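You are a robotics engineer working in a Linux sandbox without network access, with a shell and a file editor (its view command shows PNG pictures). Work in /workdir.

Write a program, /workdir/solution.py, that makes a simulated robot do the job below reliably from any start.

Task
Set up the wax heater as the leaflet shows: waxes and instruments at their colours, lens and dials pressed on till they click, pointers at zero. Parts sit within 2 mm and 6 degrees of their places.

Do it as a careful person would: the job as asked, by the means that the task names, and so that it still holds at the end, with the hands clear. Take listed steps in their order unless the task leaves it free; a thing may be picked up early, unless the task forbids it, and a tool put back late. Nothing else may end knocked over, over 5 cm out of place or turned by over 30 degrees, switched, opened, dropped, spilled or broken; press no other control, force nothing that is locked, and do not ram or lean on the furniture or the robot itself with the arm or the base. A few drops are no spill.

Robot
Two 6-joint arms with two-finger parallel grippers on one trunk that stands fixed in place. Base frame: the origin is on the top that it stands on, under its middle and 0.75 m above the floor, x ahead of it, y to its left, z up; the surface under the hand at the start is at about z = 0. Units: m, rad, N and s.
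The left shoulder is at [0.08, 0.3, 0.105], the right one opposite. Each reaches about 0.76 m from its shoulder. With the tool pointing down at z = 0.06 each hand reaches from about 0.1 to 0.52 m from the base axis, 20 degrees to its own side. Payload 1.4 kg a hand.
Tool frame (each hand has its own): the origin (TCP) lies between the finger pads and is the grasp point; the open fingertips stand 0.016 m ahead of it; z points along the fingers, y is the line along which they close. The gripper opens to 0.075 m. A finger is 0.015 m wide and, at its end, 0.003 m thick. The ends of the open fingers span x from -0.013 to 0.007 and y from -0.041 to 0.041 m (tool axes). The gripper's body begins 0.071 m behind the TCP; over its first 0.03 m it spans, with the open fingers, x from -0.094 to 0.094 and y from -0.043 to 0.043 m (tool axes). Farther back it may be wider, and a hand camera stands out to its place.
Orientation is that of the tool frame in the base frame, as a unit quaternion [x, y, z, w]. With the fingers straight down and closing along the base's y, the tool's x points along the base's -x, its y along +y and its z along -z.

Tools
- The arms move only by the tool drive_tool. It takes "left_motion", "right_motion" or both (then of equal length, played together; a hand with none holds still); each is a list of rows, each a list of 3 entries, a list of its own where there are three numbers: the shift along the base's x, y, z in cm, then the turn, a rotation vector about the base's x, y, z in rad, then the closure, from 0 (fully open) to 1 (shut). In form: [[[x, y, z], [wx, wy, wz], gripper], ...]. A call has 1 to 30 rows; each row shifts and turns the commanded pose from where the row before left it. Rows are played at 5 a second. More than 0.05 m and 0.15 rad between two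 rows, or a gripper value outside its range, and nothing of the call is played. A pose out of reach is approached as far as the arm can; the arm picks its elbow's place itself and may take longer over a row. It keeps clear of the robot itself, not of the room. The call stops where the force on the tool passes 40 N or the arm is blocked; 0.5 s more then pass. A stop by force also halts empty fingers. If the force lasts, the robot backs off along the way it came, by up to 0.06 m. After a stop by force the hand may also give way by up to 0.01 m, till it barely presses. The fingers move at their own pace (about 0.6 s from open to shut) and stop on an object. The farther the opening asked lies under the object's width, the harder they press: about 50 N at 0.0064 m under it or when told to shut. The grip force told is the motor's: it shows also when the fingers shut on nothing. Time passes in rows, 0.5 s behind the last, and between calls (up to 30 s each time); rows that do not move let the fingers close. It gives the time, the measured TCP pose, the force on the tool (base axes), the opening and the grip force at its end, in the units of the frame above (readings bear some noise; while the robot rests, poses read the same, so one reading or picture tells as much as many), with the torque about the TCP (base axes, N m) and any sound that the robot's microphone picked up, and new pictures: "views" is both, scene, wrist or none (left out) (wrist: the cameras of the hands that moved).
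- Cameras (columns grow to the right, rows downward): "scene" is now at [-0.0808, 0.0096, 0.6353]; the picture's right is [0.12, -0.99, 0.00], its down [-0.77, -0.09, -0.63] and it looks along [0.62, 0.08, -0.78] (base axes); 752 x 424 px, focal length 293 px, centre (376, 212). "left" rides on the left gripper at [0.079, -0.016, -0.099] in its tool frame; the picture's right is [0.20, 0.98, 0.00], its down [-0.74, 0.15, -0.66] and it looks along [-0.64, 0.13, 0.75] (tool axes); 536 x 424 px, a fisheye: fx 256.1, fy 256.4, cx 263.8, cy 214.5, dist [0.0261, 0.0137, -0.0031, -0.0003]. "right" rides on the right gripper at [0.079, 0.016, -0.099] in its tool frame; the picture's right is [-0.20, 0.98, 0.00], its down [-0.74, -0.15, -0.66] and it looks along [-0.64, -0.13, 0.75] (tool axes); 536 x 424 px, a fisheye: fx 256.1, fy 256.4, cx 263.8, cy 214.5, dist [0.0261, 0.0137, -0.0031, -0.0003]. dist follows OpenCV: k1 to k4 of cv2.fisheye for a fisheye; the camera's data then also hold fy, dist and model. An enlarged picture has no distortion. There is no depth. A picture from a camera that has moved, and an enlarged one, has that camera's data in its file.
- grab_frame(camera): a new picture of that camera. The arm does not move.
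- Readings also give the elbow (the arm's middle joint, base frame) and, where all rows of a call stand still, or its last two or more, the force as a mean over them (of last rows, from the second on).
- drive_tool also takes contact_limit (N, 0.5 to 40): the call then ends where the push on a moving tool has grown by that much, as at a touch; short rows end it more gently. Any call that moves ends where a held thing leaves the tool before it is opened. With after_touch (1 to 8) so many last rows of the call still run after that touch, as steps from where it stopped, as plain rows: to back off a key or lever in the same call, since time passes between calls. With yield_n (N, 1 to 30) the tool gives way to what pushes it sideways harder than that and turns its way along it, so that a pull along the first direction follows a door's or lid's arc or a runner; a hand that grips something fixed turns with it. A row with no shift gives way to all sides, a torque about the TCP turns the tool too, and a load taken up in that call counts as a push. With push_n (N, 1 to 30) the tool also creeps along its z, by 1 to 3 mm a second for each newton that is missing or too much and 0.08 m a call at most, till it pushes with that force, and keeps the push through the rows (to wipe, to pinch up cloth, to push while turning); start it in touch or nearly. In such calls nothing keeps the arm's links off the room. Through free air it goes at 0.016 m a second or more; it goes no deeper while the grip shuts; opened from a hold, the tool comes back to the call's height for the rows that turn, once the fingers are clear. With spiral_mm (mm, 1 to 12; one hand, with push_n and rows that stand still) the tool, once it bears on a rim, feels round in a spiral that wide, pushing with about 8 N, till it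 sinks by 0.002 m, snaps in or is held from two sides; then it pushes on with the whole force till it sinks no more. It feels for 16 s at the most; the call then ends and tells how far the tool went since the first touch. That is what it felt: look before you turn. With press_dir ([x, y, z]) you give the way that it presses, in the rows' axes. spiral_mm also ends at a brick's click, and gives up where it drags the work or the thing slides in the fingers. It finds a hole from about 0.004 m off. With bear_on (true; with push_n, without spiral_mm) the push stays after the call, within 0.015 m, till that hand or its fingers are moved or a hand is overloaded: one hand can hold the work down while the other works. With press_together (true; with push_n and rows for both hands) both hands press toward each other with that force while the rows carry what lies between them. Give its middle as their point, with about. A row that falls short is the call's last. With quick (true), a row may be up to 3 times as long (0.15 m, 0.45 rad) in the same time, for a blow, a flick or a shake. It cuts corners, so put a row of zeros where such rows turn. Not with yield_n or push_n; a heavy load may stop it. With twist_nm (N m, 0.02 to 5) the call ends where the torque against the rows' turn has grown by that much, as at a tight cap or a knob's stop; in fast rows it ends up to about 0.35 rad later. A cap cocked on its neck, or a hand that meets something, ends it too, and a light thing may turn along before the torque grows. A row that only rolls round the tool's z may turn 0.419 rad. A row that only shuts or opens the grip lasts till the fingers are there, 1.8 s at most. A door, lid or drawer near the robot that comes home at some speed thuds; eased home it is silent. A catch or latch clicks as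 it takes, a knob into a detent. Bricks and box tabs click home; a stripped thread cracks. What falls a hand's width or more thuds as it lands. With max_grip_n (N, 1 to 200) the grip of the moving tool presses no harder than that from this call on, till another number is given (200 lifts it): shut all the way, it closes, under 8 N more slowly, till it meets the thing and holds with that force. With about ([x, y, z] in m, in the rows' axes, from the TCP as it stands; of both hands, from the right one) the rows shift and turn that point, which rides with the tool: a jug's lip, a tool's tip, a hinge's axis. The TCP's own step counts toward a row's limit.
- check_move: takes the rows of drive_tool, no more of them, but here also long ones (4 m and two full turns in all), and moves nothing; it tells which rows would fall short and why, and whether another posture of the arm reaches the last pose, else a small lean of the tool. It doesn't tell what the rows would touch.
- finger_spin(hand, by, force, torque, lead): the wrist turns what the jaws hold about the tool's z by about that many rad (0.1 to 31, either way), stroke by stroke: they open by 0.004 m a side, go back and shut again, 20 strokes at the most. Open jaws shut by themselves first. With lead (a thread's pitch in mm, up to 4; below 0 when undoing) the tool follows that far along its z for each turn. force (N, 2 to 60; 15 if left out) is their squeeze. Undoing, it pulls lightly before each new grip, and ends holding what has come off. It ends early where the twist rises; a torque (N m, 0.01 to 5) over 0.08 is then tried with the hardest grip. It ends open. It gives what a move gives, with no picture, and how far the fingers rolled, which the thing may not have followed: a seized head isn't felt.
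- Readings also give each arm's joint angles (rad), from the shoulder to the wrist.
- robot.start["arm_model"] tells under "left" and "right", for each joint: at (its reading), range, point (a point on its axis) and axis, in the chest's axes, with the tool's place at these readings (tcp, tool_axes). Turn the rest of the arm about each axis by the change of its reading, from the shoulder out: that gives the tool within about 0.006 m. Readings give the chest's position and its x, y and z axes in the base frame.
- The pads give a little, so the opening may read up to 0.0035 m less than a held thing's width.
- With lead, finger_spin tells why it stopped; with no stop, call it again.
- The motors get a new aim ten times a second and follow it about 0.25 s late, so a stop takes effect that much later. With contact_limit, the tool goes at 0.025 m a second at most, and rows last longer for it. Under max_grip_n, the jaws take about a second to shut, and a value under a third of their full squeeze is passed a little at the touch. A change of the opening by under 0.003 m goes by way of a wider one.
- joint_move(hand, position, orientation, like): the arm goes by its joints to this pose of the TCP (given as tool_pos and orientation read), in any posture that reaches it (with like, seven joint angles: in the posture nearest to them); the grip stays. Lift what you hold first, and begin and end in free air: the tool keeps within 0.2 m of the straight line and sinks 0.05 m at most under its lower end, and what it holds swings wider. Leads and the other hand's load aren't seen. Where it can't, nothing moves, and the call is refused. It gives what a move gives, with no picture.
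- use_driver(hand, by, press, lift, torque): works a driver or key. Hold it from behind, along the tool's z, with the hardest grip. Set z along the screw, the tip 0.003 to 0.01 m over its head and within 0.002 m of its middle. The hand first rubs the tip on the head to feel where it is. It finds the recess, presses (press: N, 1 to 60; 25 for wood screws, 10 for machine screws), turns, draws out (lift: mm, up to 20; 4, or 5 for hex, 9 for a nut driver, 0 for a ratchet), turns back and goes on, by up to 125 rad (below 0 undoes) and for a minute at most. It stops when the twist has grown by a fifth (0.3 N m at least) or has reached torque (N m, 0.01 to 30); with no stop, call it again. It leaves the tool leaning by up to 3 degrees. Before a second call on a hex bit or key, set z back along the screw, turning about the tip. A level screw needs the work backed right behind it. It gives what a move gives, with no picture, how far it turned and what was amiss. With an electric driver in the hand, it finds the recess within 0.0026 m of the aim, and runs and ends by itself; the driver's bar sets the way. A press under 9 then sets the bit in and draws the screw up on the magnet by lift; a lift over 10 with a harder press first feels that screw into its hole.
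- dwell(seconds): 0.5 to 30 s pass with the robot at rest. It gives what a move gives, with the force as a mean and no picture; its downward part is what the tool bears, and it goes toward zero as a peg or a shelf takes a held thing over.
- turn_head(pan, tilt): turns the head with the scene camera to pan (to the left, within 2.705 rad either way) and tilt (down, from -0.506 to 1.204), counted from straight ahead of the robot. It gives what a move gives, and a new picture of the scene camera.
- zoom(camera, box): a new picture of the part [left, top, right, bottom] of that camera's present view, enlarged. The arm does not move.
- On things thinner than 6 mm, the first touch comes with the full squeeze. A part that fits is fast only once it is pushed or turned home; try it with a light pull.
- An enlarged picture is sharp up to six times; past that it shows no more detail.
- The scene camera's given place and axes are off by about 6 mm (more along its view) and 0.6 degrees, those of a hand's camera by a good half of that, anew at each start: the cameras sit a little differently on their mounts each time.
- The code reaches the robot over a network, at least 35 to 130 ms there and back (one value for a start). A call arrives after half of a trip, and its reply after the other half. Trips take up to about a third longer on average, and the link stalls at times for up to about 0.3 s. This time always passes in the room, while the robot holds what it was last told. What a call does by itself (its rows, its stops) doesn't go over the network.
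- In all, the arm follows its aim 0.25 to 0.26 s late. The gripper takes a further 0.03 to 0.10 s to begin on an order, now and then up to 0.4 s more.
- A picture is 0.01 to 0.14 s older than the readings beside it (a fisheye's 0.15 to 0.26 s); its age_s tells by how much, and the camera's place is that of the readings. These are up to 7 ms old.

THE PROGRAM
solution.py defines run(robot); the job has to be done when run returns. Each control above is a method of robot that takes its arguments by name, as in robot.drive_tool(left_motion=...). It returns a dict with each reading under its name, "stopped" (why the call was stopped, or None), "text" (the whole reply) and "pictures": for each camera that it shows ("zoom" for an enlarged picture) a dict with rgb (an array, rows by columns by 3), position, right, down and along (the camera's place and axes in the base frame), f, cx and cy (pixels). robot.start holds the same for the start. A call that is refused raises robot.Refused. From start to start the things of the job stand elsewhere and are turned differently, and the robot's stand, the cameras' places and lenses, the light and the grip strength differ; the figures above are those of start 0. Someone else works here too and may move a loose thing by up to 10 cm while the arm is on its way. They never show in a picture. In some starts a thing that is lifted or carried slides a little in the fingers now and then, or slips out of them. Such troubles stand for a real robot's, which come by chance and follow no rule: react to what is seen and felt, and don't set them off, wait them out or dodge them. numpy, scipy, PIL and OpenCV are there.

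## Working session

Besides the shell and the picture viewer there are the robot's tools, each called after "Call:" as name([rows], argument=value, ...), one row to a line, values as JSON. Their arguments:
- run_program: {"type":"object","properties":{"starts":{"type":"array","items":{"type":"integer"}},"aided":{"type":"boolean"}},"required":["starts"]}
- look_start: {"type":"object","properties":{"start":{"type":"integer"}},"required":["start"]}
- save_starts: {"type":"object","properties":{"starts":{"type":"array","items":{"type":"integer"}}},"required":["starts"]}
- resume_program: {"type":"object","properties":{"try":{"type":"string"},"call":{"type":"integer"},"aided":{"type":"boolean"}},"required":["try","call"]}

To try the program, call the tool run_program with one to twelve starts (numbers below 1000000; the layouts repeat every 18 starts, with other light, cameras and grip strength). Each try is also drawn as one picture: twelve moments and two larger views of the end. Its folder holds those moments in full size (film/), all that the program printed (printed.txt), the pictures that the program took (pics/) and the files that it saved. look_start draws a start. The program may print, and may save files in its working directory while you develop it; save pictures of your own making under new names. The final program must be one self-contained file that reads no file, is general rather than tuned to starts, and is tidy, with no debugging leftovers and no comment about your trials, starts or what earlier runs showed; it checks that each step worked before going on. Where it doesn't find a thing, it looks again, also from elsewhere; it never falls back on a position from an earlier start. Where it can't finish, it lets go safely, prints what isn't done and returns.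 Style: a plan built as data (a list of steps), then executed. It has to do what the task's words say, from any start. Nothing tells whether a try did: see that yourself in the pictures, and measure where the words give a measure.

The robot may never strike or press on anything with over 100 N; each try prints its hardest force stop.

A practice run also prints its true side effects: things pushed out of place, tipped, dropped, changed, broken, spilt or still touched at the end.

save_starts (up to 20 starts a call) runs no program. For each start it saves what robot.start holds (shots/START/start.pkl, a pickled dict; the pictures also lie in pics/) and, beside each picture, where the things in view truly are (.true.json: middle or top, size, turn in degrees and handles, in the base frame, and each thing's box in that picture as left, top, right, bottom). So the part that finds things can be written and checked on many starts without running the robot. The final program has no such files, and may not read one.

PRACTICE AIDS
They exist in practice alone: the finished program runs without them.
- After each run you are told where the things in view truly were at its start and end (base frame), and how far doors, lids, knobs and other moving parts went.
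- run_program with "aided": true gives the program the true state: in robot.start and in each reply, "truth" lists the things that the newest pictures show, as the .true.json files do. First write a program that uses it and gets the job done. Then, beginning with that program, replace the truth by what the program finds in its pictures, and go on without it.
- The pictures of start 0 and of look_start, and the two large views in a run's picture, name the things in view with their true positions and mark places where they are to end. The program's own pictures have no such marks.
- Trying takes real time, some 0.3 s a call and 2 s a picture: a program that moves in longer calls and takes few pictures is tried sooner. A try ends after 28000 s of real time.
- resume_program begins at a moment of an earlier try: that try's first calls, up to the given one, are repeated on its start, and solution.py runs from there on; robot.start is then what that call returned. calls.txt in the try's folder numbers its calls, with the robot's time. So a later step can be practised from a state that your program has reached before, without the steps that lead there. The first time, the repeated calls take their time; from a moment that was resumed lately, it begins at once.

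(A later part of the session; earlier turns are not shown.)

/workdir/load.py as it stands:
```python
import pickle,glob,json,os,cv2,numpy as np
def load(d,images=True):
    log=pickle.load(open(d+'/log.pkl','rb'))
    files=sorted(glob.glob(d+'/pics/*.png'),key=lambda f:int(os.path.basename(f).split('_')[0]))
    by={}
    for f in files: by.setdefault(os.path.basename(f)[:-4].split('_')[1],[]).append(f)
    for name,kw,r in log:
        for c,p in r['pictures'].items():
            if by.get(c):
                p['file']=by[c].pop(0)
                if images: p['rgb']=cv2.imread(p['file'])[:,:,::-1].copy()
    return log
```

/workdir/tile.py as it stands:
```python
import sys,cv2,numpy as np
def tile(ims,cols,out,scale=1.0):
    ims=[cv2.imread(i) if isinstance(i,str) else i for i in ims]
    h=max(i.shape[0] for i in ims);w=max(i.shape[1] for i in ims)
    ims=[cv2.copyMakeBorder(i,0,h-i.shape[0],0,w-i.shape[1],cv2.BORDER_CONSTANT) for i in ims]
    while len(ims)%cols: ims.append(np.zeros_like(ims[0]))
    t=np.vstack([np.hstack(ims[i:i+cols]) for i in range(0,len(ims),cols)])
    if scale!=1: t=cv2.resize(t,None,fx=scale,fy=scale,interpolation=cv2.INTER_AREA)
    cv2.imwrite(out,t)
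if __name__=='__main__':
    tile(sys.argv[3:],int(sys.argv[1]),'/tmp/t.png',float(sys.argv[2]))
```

Call:
run_program(starts=[143,144,145,146,147,148,149,150,151])

```text
start 143: the program ran to its end; ended at 982 s after 580 calls; force stops 0; side effects: none; picture: runs/035_start143/film.png
truly, at the start (base frame, m): wax heater middle [0.401, 0.164, 0.028], turned -88.0 degrees; steel wax pot middle [0.124, 0.416, 0.019], turned 140.0 degrees; red wax plug middle [0.566, 0.447, 0.013], turned 63.0 degrees; clear pot lid middle [0.534, 0.558, 0.012], turned -107.0 degrees; steel wax pot middle [0.298, 0.455, 0.027], turned -80.0 degrees; pink wax plug middle [0.244, 0.403, 0.021], turned -14.0 degrees; clear pot lid middle [0.47, 0.401, 0.02], turned 73.0 degrees; steel wax pot middle [0.281, 0.335, 0.027], turned -62.0 degrees; blue wax plug middle [0.205, 0.125, 0.013], turned 132.0 degrees; clear pot lid middle [0.167, 0.49, 0.012], turned -148.0 degrees; steel wax pot middle [0.4, 0.669, 0.019], turned -23.0 degrees; green wax plug middle [0.378, 0.319, 0.021], turned 129.0 degrees; clear pot lid middle [0.161, 0.6, 0.012], turned -167.0 degrees; instrument stand middle [0.378, -0.147, 0.023], turned -90.0 degrees; orange waxing instrument middle [0.455, -0.11, 0.062], turned -90.0 degrees; purple waxing instrument middle [0.455, -0.18, 0.062], turned -90.0 degrees
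truly, at the end (base frame, m): wax heater middle [0.401, 0.164, 0.028], turned -88.0 degrees; steel wax pot middle [0.404, 0.138, 0.043], turned 6.0 degrees; clear pot lid middle [0.405, 0.138, 0.068], turned 75.0 degrees; steel wax pot middle [0.402, 0.189, 0.043], turned -123.0 degrees; pink wax plug middle [0.402, 0.19, 0.041], turned 48.0 degrees; clear pot lid middle [0.4, 0.242, 0.068], turned 61.0 degrees; steel wax pot middle [0.401, 0.242, 0.043], turned 163.0 degrees; blue wax plug middle [0.405, 0.139, 0.041], turned 179.0 degrees; clear pot lid middle [0.403, 0.189, 0.068], turned 124.0 degrees; steel wax pot middle [0.406, 0.085, 0.043], turned -111.0 degrees; green wax plug middle [0.407, 0.085, 0.041], turned -125.0 degrees; clear pot lid middle [0.406, 0.085, 0.068], turned 75.0 degrees; instrument stand middle [0.453, 0.165, 0.061], turned -88.0 degrees; orange waxing instrument middle [0.452, 0.201, 0.106], turned -72.0 degrees; purple waxing instrument middle [0.452, 0.165, 0.106], turned -49.0 degrees; teal waxing instrument middle [0.454, 0.129, 0.106], turned -30.0 degrees
The wax heater is set up.

start 144: the program ran to its end; ended at 859 s after 534 calls; force stops 0; side effects: none; picture: runs/035_start144/film.png
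truly, at the start (base frame, m): wax heater middle [0.368, 0.068, 0.028], turned -92.0 degrees; steel wax pot middle [0.55, 0.464, 0.019], turned -121.0 degrees; red wax plug middle [0.139, 0.2, 0.013], turned -113.0 degrees; clear pot lid middle [0.538, 0.358, 0.012], turned 107.0 degrees; steel wax pot middle [0.291, 0.277, 0.027], turned -174.0 degrees; pink wax plug middle [0.45, 0.45, 0.021], turned -88.0 degrees; clear pot lid middle [0.352, 0.512, 0.012], turned 170.0 degrees; steel wax pot middle [0.452, 0.278, 0.027], turned 165.0 degrees; blue wax plug middle [0.284, 0.482, 0.017], turned 132.0 degrees; clear pot lid middle [0.157, 0.117, 0.012], turned 74.0 degrees; steel wax pot middle [0.205, 0.01, 0.019], turned 44.0 degrees; green wax plug middle [0.078, 0.464, 0.013], turned 28.0 degrees; clear pot lid middle [0.34, 0.365, 0.02], turned -93.0 degrees; instrument stand middle [0.495, -0.398, 0.015], turned -129.0 degrees; orange waxing instrument middle [0.455, -0.21, 0.062], turned -90.0 degrees; purple waxing instrument middle [0.455, -0.28, 0.062], turned -90.0 degrees
truly, at the end (base frame, m): wax heater middle [0.367, 0.068, 0.028], turned -92.0 degrees; steel wax pot middle [0.368, -0.01, 0.043], turned -49.0 degrees; red wax plug middle [0.371, 0.147, 0.041], turned -145.0 degrees; clear pot lid middle [0.371, 0.095, 0.068], turned -165.0 degrees; steel wax pot middle [0.369, 0.042, 0.043], turned 19.0 degrees; pink wax plug middle [0.37, 0.096, 0.041], turned -134.0 degrees; clear pot lid middle [0.37, 0.043, 0.068], turned 115.0 degrees; steel wax pot middle [0.372, 0.146, 0.043], turned 149.0 degrees; blue wax plug middle [0.368, 0.043, 0.041], turned 7.0 degrees; clear pot lid middle [0.368, -0.011, 0.068], turned 43.0 degrees; steel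 wax pot middle [0.371, 0.094, 0.043], turned 72.0 degrees; green wax plug middle [0.367, -0.011, 0.041], turned 102.0 degrees; clear pot lid middle [0.372, 0.146, 0.068], turned -154.0 degrees; instrument stand middle [0.42, 0.066, 0.061], turned -92.0 degrees; orange waxing instrument middle [0.421, 0.103, 0.106], turned -33.0 degrees; purple waxing instrument middle [0.42, 0.066, 0.106], turned -47.0 degrees
The wax heater is set up.

start 145: the program ran to its end; ended at 1045 s after 627 calls; force stops 0; side effects: none; picture: runs/035_start145/film.png
truly, at the start (base frame, m): wax heater middle [0.371, -0.14, 0.028], turned -91.0 degrees; steel wax pot middle [0.384, 0.192, 0.027], turned 143.0 degrees; red wax plug middle [0.538, 0.251, 0.013], turned -84.0 degrees; clear pot lid middle [0.357, -0.001, 0.015], turned -10.0 degrees; steel wax pot middle [0.369, 0.09, 0.027], turned -141.0 degrees; pink wax plug middle [0.505, 0.167, 0.013], turned -12.0 degrees; clear pot lid middle [0.306, 0.147, 0.02], turned -95.0 degrees; steel wax pot middle [0.376, 0.308, 0.019], turned -54.0 degrees; blue wax plug middle [0.148, 0.248, 0.013], turned -56.0 degrees; clear pot lid middle [0.472, 0.247, 0.02], turned 44.0 degrees; steel wax pot middle [0.453, 0.082, 0.027], turned -84.0 degrees; green wax plug middle [0.213, -0.047, 0.013], turned -2.0 degrees; clear pot lid middle [0.123, -0.025, 0.012], turned 6.0 degrees; instrument stand middle [0.155, -0.164, 0.015], turned -125.0 degrees; orange waxing instrument middle [0.455, -0.41, 0.062], turned -90.0 degrees; purple waxing instrument middle [0.455, -0.48, 0.062], turned -90.0 degrees
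truly, at the end (base frame, m): wax heater middle [0.371, -0.14, 0.028], turned -91.0 degrees; steel wax pot middle [0.373, -0.167, 0.043], turned 98.0 degrees; red wax plug middle [0.374, -0.061, 0.041], turned 5.0 degrees; clear pot lid middle [0.373, -0.062, 0.068], turned 46.0 degrees; steel wax pot middle [0.373, -0.062, 0.043], turned -161.0 degrees; pink wax plug middle [0.372, -0.115, 0.041], turned -59.0 degrees; clear pot lid middle [0.374, -0.167, 0.068], turned -6.0 degrees; steel wax pot middle [0.373, -0.218, 0.043], turned -55.0 degrees; blue wax plug middle [0.372, -0.166, 0.041], turned 123.0 degrees; clear pot lid middle [0.372, -0.218, 0.068], turned -76.0 degrees; steel wax pot middle [0.374, -0.114, 0.043], turned 36.0 degrees; green wax plug middle [0.372, -0.219, 0.041], turned -48.0 degrees; clear pot lid middle [0.374, -0.114, 0.068], turned 170.0 degrees; instrument stand middle [0.422, -0.141, 0.061], turned -91.0 degrees; orange waxing instrument middle [0.423, -0.104, 0.106], turned -46.0 degrees; purple waxing instrument middle [0.422, -0.141, 0.106], turned 14.0 degrees
Setback: no pot where it was seen
The wax heater is set up.

start 146: the program ran to its end; ended at 921 s after 577 calls; force stops 0; side effects: none; picture: runs/035_start146/film.png
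truly, at the start (base frame, m): wax heater middle [0.333, -0.142, 0.028], turned -96.0 degrees; steel wax pot middle [0.349, 0.133, 0.027], turned -100.0 degrees; red wax plug middle [0.165, 0.291, 0.013], turned -168.0 degrees; clear pot lid middle [0.158, -0.127, 0.012], turned -59.0 degrees; steel wax pot middle [0.152, 0.185, 0.019], turned 106.0 degrees; pink wax plug middle [0.2, 0.079, 0.013], turned 91.0 degrees; clear pot lid middle [0.323, 0.056, 0.02], turned -18.0 degrees; steel wax pot middle [0.282, 0.227, 0.027], turned -81.0 degrees; blue wax plug middle [0.462, -0.111, 0.013], turned -37.0 degrees; clear pot lid middle [0.395, 0.327, 0.012], turned 29.0 degrees; steel wax pot middle [0.416, 0.085, 0.027], turned -53.0 degrees; green wax plug middle [0.077, 0.028, 0.013], turned -56.0 degrees; clear pot lid middle [0.543, 0.231, 0.012], turned -11.0 degrees; instrument stand middle [0.186, -0.489, 0.015], turned -83.0 degrees; orange waxing instrument middle [0.455, -0.41, 0.062], turned -90.0 degrees; purple waxing instrument middle [0.455, -0.48, 0.062], turned -90.0 degrees
truly, at the end (base frame, m): wax heater middle [0.333, -0.142, 0.028], turned -96.0 degrees; steel wax pot middle [0.338, -0.116, 0.043], turned -119.0 degrees; red wax plug middle [0.343, -0.064, 0.041], turned -40.0 degrees; clear pot lid middle [0.339, -0.116, 0.068], turned 130.0 degrees; steel wax pot middle [0.333, -0.168, 0.043], turned 58.0 degrees; pink wax plug middle [0.338, -0.116, 0.041], turned -154.0 degrees; clear pot lid middle [0.344, -0.065, 0.068], turned -24.0 degrees; steel wax pot middle [0.328, -0.22, 0.043], turned -117.0 degrees; blue wax plug middle [0.332, -0.168, 0.041], turned -88.0 degrees; clear pot lid middle [0.333, -0.168, 0.068], turned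 66.0 degrees; steel wax pot middle [0.344, -0.064, 0.043], turned -105.0 degrees; green wax plug middle [0.327, -0.22, 0.041], turned -152.0 degrees; clear pot lid middle [0.328, -0.219, 0.068], turned -137.0 degrees; instrument stand middle [0.385, -0.148, 0.061], turned -96.0 degrees; orange waxing instrument middle [0.389, -0.112, 0.106], turned -51.0 degrees; purple waxing instrument middle [0.385, -0.148, 0.106], turned 9.0 degrees
The wax heater is set up.

start 147: the program ran to its end; ended at 1446 s after 802 calls; force stops 0; side effects: none; picture: runs/035_start147/film.png
truly, at the start (base frame, m): wax heater middle [0.385, 0.008, 0.028], turned -92.0 degrees; red wax plug middle [0.52, 0.376, 0.013], turned 85.0 degrees; steel wax pot middle [0.436, 0.47, 0.019], turned 139.0 degrees; pink wax plug middle [0.333, 0.45, 0.013], turned 179.0 degrees; clear pot lid middle [0.245, -0.004, 0.012], turned 98.0 degrees; steel wax pot middle [0.277, 0.32, 0.027], turned -165.0 degrees; blue wax plug middle [0.545, 0.296, 0.013], turned 61.0 degrees; clear pot lid middle [0.254, 0.1, 0.012], turned 145.0 degrees; steel wax pot middle [0.179, 0.13, 0.019], turned 151.0 degrees; green wax plug middle [0.339, 0.231, 0.021], turned 28.0 degrees; clear pot lid middle [0.371, 0.367, 0.02], turned 69.0 degrees; instrument stand middle [0.38, -0.437, 0.015], turned 3.0 degrees; orange waxing instrument middle [0.433, -0.256, 0.062], turned -91.0 degrees; purple waxing instrument middle [0.432, -0.326, 0.062], turned -91.0 degrees; teal waxing instrument middle [0.434, -0.186, 0.062], turned -91.0 degrees; heater dial middle [0.246, -0.213, 0.016], turned -23.0 degrees
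truly, at the end (base frame, m): wax heater middle [0.385, 0.008, 0.028], turned -92.0 degrees; steel wax pot middle [0.385, -0.07, 0.043], turned -131.0 degrees; red wax plug middle [0.389, 0.086, 0.041], turned -159.0 degrees; clear pot lid middle [0.384, -0.07, 0.068], turned 146.0 degrees; steel wax pot middle [0.387, -0.018, 0.043], turned -54.0 degrees; pink wax plug middle [0.387, 0.034, 0.041], turned -167.0 degrees; clear pot lid middle [0.387, 0.034, 0.068], turned 96.0 degrees; steel wax pot middle [0.388, 0.034, 0.043], turned -77.0 degrees; blue wax plug middle [0.387, -0.018, 0.041], turned 15.0 degrees; clear pot lid middle [0.391, 0.087, 0.068], turned 143.0 degrees; steel wax pot middle [0.391, 0.086, 0.043], turned 164.0 degrees; green wax plug middle [0.385, -0.071, 0.041], turned 126.0 degrees; clear pot lid middle [0.388, -0.018, 0.068], turned -24.0 degrees; instrument stand middle [0.437, 0.006, 0.061], turned -92.0 degrees; orange waxing instrument middle [0.438, 0.043, 0.106], turned -62.0 degrees; purple waxing instrument middle [0.437, 0.007, 0.106], turned -36.0 degrees
Setback: stopped in row 12 (left hand): the held thing left the tool; the commanded pose is now the measured one
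Setback: the pot is not in the hand
Setback: the hand is held up
Setback: the hand is held up
Setback: the hand is held up
Setback: the hand is held up
Setback: the hand is held up
Setback: the hand is held up
Setback: the hand is held up
Setback: the hand is held up
Setback: out of reach
The wax heater is set up.

start 148: the program ran to its end; ended at 821 s after 537 calls; force stops 0; side effects: none; picture: runs/035_start148/film.png
truly, at the start (base frame, m): wax heater middle [0.315, 0.015, 0.028], turned -90.0 degrees; steel wax pot middle [0.423, 0.416, 0.027], turned -90.0 degrees; red wax plug middle [0.511, 0.356, 0.013], turned -12.0 degrees; clear pot lid middle [0.189, 0.368, 0.02], turned -33.0 degrees; steel wax pot middle [0.455, 0.291, 0.023], turned 82.0 degrees; pink wax plug middle [0.334, 0.342, 0.021], turned -53.0 degrees; clear pot lid middle [0.211, 0.196, 0.02], turned -29.0 degrees; steel wax pot middle [0.112, 0.436, 0.019], turned -12.0 degrees; blue wax plug middle [0.425, -0.015, 0.013], turned 120.0 degrees; clear pot lid middle [0.493, 0.468, 0.012], turned 115.0 degrees; steel wax pot middle [0.237, 0.263, 0.027], turned -9.0 degrees; green wax plug middle [0.197, 0.04, 0.013], turned 46.0 degrees; clear pot lid middle [0.282, 0.185, 0.02], turned 94.0 degrees; instrument stand middle [0.525, -0.273, 0.015], turned -95.0 degrees; orange waxing instrument middle [0.405, -0.26, 0.062], turned -90.0 degrees; purple waxing instrument middle [0.405, -0.33, 0.062], turned -90.0 degrees
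truly, at the end (base frame, m): wax heater middle [0.315, 0.015, 0.028], turned -90.0 degrees; steel wax pot middle [0.317, 0.04, 0.043], turned -152.0 degrees; red wax plug middle [0.316, 0.093, 0.041], turned -55.0 degrees; clear pot lid middle [0.318, -0.01, 0.068], turned -138.0 degrees; steel wax pot middle [0.317, -0.064, 0.043], turned 157.0 degrees; pink wax plug middle [0.318, 0.041, 0.041], turned -67.0 degrees; clear pot lid middle [0.317, 0.041, 0.068], turned -75.0 degrees; steel wax pot middle [0.317, -0.011, 0.043], turned -72.0 degrees; blue wax plug middle [0.317, -0.011, 0.041], turned 119.0 degrees; clear pot lid middle [0.317, -0.063, 0.068], turned -94.0 degrees; steel wax pot middle [0.317, 0.093, 0.043], turned 66.0 degrees; green wax plug middle [0.317, -0.063, 0.041], turned 1.0 degrees; clear pot lid middle [0.317, 0.093, 0.068], turned 49.0 degrees; instrument stand middle [0.367, 0.016, 0.061], turned -90.0 degrees; orange waxing instrument middle [0.367, 0.052, 0.106], turned -60.0 degrees; purple waxing instrument middle [0.368, 0.016, 0.106], turned 0.0 degrees
The wax heater is set up.

start 149: the program ran to its end; ended at 1155 s after 694 calls; force stops 0; side effects: none; picture: runs/035_start149/film.png
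truly, at the start (base frame, m): wax heater middle [0.35, -0.142, 0.028], turned -94.0 degrees; steel wax pot middle [0.472, -0.186, 0.019], turned -70.0 degrees; red wax plug middle [0.31, 0.245, 0.021], turned 135.0 degrees; clear pot lid middle [0.298, 0.35, 0.012], turned 74.0 degrees; steel wax pot middle [0.317, 0.012, 0.027], turned 113.0 degrees; pink wax plug middle [0.518, 0.175, 0.013], turned 90.0 degrees; clear pot lid middle [0.16, -0.111, 0.012], turned 147.0 degrees; steel wax pot middle [0.103, 0.114, 0.019], turned 35.0 degrees; blue wax plug middle [0.521, 0.221, 0.013], turned 85.0 degrees; clear pot lid middle [0.186, 0.167, 0.012], turned -71.0 degrees; steel wax pot middle [0.408, 0.19, 0.027], turned 40.0 degrees; green wax plug middle [0.218, -0.115, 0.013], turned -2.0 degrees; clear pot lid middle [0.38, 0.279, 0.016], turned 78.0 degrees; instrument stand middle [0.478, -0.574, 0.011], turned 172.0 degrees; orange waxing instrument middle [0.455, -0.41, 0.062], turned -90.0 degrees; purple waxing instrument middle [0.455, -0.48, 0.062], turned -90.0 degrees
truly, at the end (base frame, m): wax heater middle [0.35, -0.142, 0.028], turned -94.0 degrees; steel wax pot middle [0.354, -0.116, 0.043], turned 91.0 degrees; red wax plug middle [0.357, -0.065, 0.041], turned -121.0 degrees; clear pot lid middle [0.348, -0.22, 0.068], turned -140.0 degrees; steel wax pot middle [0.357, -0.065, 0.043], turned 109.0 degrees; pink wax plug middle [0.354, -0.118, 0.041], turned -90.0 degrees; clear pot lid middle [0.356, -0.065, 0.068], turned -95.0 degrees; steel wax pot middle [0.35, -0.168, 0.043], turned -30.0 degrees; blue wax plug middle [0.35, -0.17, 0.041], turned -143.0 degrees; clear pot lid middle [0.354, -0.116, 0.068], turned 122.0 degrees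; steel wax pot middle [0.348, -0.22, 0.043], turned 127.0 degrees; green wax plug middle [0.348, -0.22, 0.041], turned -62.0 degrees; clear pot lid middle [0.35, -0.168, 0.068], turned -18.0 degrees; instrument stand middle [0.402, -0.145, 0.061], turned -94.0 degrees; orange waxing instrument middle [0.405, -0.109, 0.106], turned -49.0 degrees; purple waxing instrument middle [0.402, -0.145, 0.106], turned 11.0 degrees
Setback: no plug where it was seen
The wax heater is set up.

start 150: the program ran to its end; ended at 963 s after 608 calls; force stops 0; side effects: none; picture: runs/035_start150/film.png
truly, at the start (base frame, m): wax heater middle [0.402, -0.223, 0.028], turned -94.0 degrees; steel wax pot middle [0.32, 0.019, 0.027], turned -162.0 degrees; red wax plug middle [0.404, -0.069, 0.021], turned 0.0 degrees; clear pot lid middle [0.116, 0.15, 0.012], turned -3.0 degrees; steel wax pot middle [0.274, 0.223, 0.019], turned -178.0 degrees; pink wax plug middle [0.272, -0.078, 0.021], turned 90.0 degrees; clear pot lid middle [0.111, -0.114, 0.012], turned 26.0 degrees; steel wax pot middle [0.196, -0.171, 0.019], turned 59.0 degrees; blue wax plug middle [0.481, -0.036, 0.021], turned 32.0 degrees; clear pot lid middle [0.566, 0.149, 0.012], turned 72.0 degrees; steel wax pot middle [0.508, 0.017, 0.023], turned 9.0 degrees; green wax plug middle [0.09, 0.043, 0.013], turned -78.0 degrees; clear pot lid middle [0.218, -0.331, 0.012], turned 68.0 degrees; instrument stand middle [0.523, -0.571, 0.015], turned 106.0 degrees; orange waxing instrument middle [0.434, -0.535, 0.062], turned -83.0 degrees; purple waxing instrument middle [0.443, -0.605, 0.062], turned -83.0 degrees
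truly, at the end (base frame, m): wax heater middle [0.402, -0.223, 0.028], turned -94.0 degrees; steel wax pot middle [0.41, -0.146, 0.043], turned 164.0 degrees; red wax plug middle [0.41, -0.145, 0.041], turned -18.0 degrees; clear pot lid middle [0.403, -0.249, 0.068], turned -81.0 degrees; steel wax pot middle [0.403, -0.249, 0.043], turned -33.0 degrees; pink wax plug middle [0.406, -0.198, 0.041], turned -79.0 degrees; clear pot lid middle [0.406, -0.198, 0.068], turned -38.0 degrees; steel wax pot middle [0.405, -0.197, 0.043], turned 159.0 degrees; blue wax plug middle [0.403, -0.248, 0.041], turned -2.0 degrees; clear pot lid middle [0.399, -0.301, 0.068], turned -158.0 degrees; steel wax pot middle [0.399, -0.301, 0.043], turned 37.0 degrees; green wax plug middle [0.397, -0.3, 0.041], turned 38.0 degrees; clear pot lid middle [0.409, -0.146, 0.068], turned 139.0 degrees; instrument stand middle [0.453, -0.226, 0.061], turned -94.0 degrees; orange waxing instrument middle [0.456, -0.19, 0.106], turned -42.0 degrees; purple waxing instrument middle [0.453, -0.226, 0.106], turned -57.0 degrees
Setback: out of reach
The wax heater is set up.

start 151: the program ran to its end; ended at 968 s after 634 calls; force stops 0; side effects: none; picture: runs/035_start151/film.png
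truly, at the start (base frame, m): wax heater middle [0.344, -0.254, 0.028], turned 173.0 degrees; steel wax pot middle [0.13, -0.076, 0.019], turned -135.0 degrees; red wax plug middle [0.153, -0.202, 0.013], turned -119.0 degrees; clear pot lid middle [0.487, 0.232, 0.012], turned -33.0 degrees; steel wax pot middle [0.442, -0.036, 0.027], turned 8.0 degrees; pink wax plug middle [0.449, 0.13, 0.021], turned 177.0 degrees; clear pot lid middle [0.214, -0.052, 0.012], turned 112.0 degrees; steel wax pot middle [0.374, 0.007, 0.027], turned -112.0 degrees; blue wax plug middle [0.508, 0.095, 0.013], turned 142.0 degrees; clear pot lid middle [0.336, -0.056, 0.019], turned 18.0 degrees; steel wax pot middle [0.559, 0.006, 0.019], turned 167.0 degrees; green wax plug middle [0.568, 0.069, 0.013], turned -30.0 degrees; clear pot lid middle [0.267, 0.129, 0.02], turned -120.0 degrees; instrument stand middle [0.599, -0.62, 0.015], turned -102.0 degrees; orange waxing instrument middle [0.455, -0.51, 0.062], turned -90.0 degrees; purple waxing instrument middle [0.455, -0.58, 0.062], turned -90.0 degrees
truly, at the end (base frame, m): wax heater middle [0.344, -0.254, 0.028], turned 173.0 degrees; steel wax pot middle [0.318, -0.253, 0.043], turned 128.0 degrees; red wax plug middle [0.42, -0.266, 0.041], turned -6.0 degrees; clear pot lid middle [0.267, -0.246, 0.068], turned 110.0 degrees; steel wax pot middle [0.421, -0.266, 0.043], turned -29.0 degrees; pink wax plug middle [0.368, -0.259, 0.041], turned -101.0 degrees; clear pot lid middle [0.369, -0.259, 0.068], turned -135.0 degrees; steel wax pot middle [0.37, -0.259, 0.043], turned -149.0 degrees; blue wax plug middle [0.317, -0.252, 0.041], turned 44.0 degrees; clear pot lid middle [0.421, -0.266, 0.068], turned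 -169.0 degrees; steel wax pot middle [0.266, -0.246, 0.043], turned 149.0 degrees; green wax plug middle [0.267, -0.247, 0.041], turned -50.0 degrees; clear pot lid middle [0.318, -0.253, 0.068], turned -172.0 degrees; instrument stand middle [0.338, -0.305, 0.061], turned 173.0 degrees; orange waxing instrument middle [0.374, -0.31, 0.106], turned -67.0 degrees; purple waxing instrument middle [0.338, -0.305, 0.106], turned -67.0 degrees
The wax heater is set up.
```

```bash
cd /workdir && cmp solution.py final_v12.py && echo same && cat endpics.py && ls
```

```text
same
# endpics.py BATCH : the last heater picture of each run of a batch -> /tmp/t.png
import sys,glob,cv2,pickle,numpy as np
from load import load
from tile import tile
ims=[]
for d in sorted(glob.glob('/workdir/runs/%s_*'%sys.argv[1])):
    fs=sorted(glob.glob(d+'/pics/*zoom*.png'),key=lambda f:int(f.split('/')[-1].split('_')[0]))
    calls=[l.split() for l in open(d+'/calls.txt') if l[0].isdigit()]
    names=[c[-1] for c in calls]; i=len(names)-1
    while names[i]!='zoom': i-=1
    n=0
    while names[i-n]=='zoom': n+=1
    if n<8:
        i-=n
        while names[i]!='zoom': i-=1
        m=0
        while names[i-m]=='zoom': m+=1
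        n+=m if m>=8 else 0
    im=cv2.imread(fs[-n]); im=cv2.resize(im,(536,536*im.shape[0]//im.shape[1]))[:536]; im=np.pad(im,((0,536-im.shape[0]),(0,0),(0,0)))
    cv2.putText(im,d.split('start')[-1],(5,30),0,1,(0,0,255),2); ims.append(im)
tile(ims,3,'/tmp/t.png',float(sys.argv[2]) if len(sys.argv)>2 else 1.0)
aimerr.py
dump
ed.py
endpics.py
ev.py
final_v12.py
g.npy
g8.npy
g9.npy
getv.py
guard.npz
guard.pkl
holderr.py
lab.py
lib.py
lint.py
load.py
meas.py
mk.sh
mock.py
old
out.txt
pics
probe.pkl
py.py
replay.py
runs
shots
show.py
solution.py
src
src_v1
src_v10
src_v11
src_v12
src_v2
src_v3
src_v4
src_v5
src_v6
src_v7
src_v8
src_v9
start0
strip.py
t_base.py
t_c.py
t_cal.py
t_cen.py
t_drag.py
t_drop.py
t_f.py
t_far.py
t_first.py
t_guard.py
t_guard10.py
t_guard2.py
t_guard3.py
t_guard4.py
t_guard5.py
t_guard6.py
t_guard7.py
t_guard8.py
t_guard9.py
t_hold.py
t_lean.py
t_lean2.py
t_lean3.py
t_lens.py
t_near.py
t_origin.py
t_plan.py
t_plug.py
t_plug2.py
t_pots.py
t_reg.py
t_seat.py
t_slide.py
t_survey.py
t_touch.py
t_wall.py
t_wax.py
t_wax2.py
t_x.py
tile.py
```

```bash
cd /workdir && python3 endpics.py 035 0.9 && ls runs | grep 035
```

```text
035_start143
035_start144
035_start145
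035_start146
035_start147
035_start148
035_start149
035_start150
035_start151
```

View /tmp/t.png

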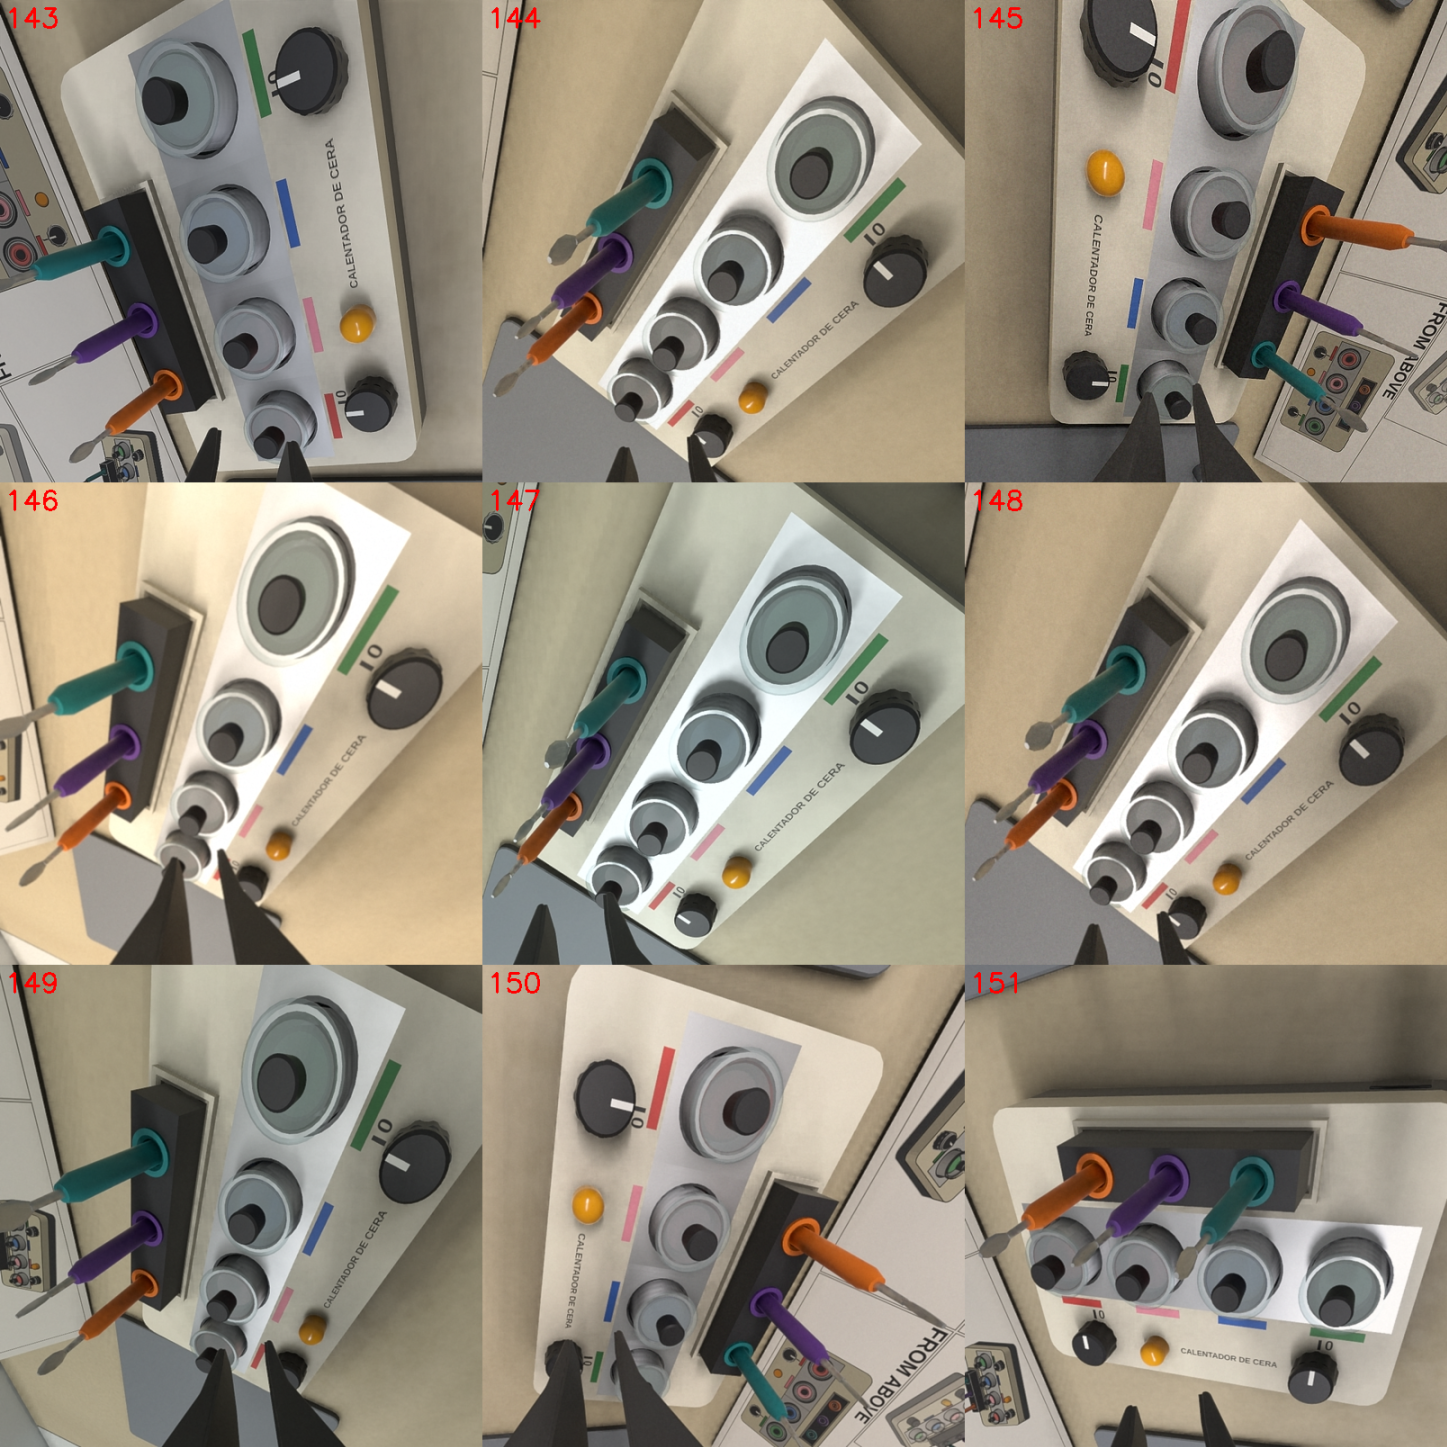

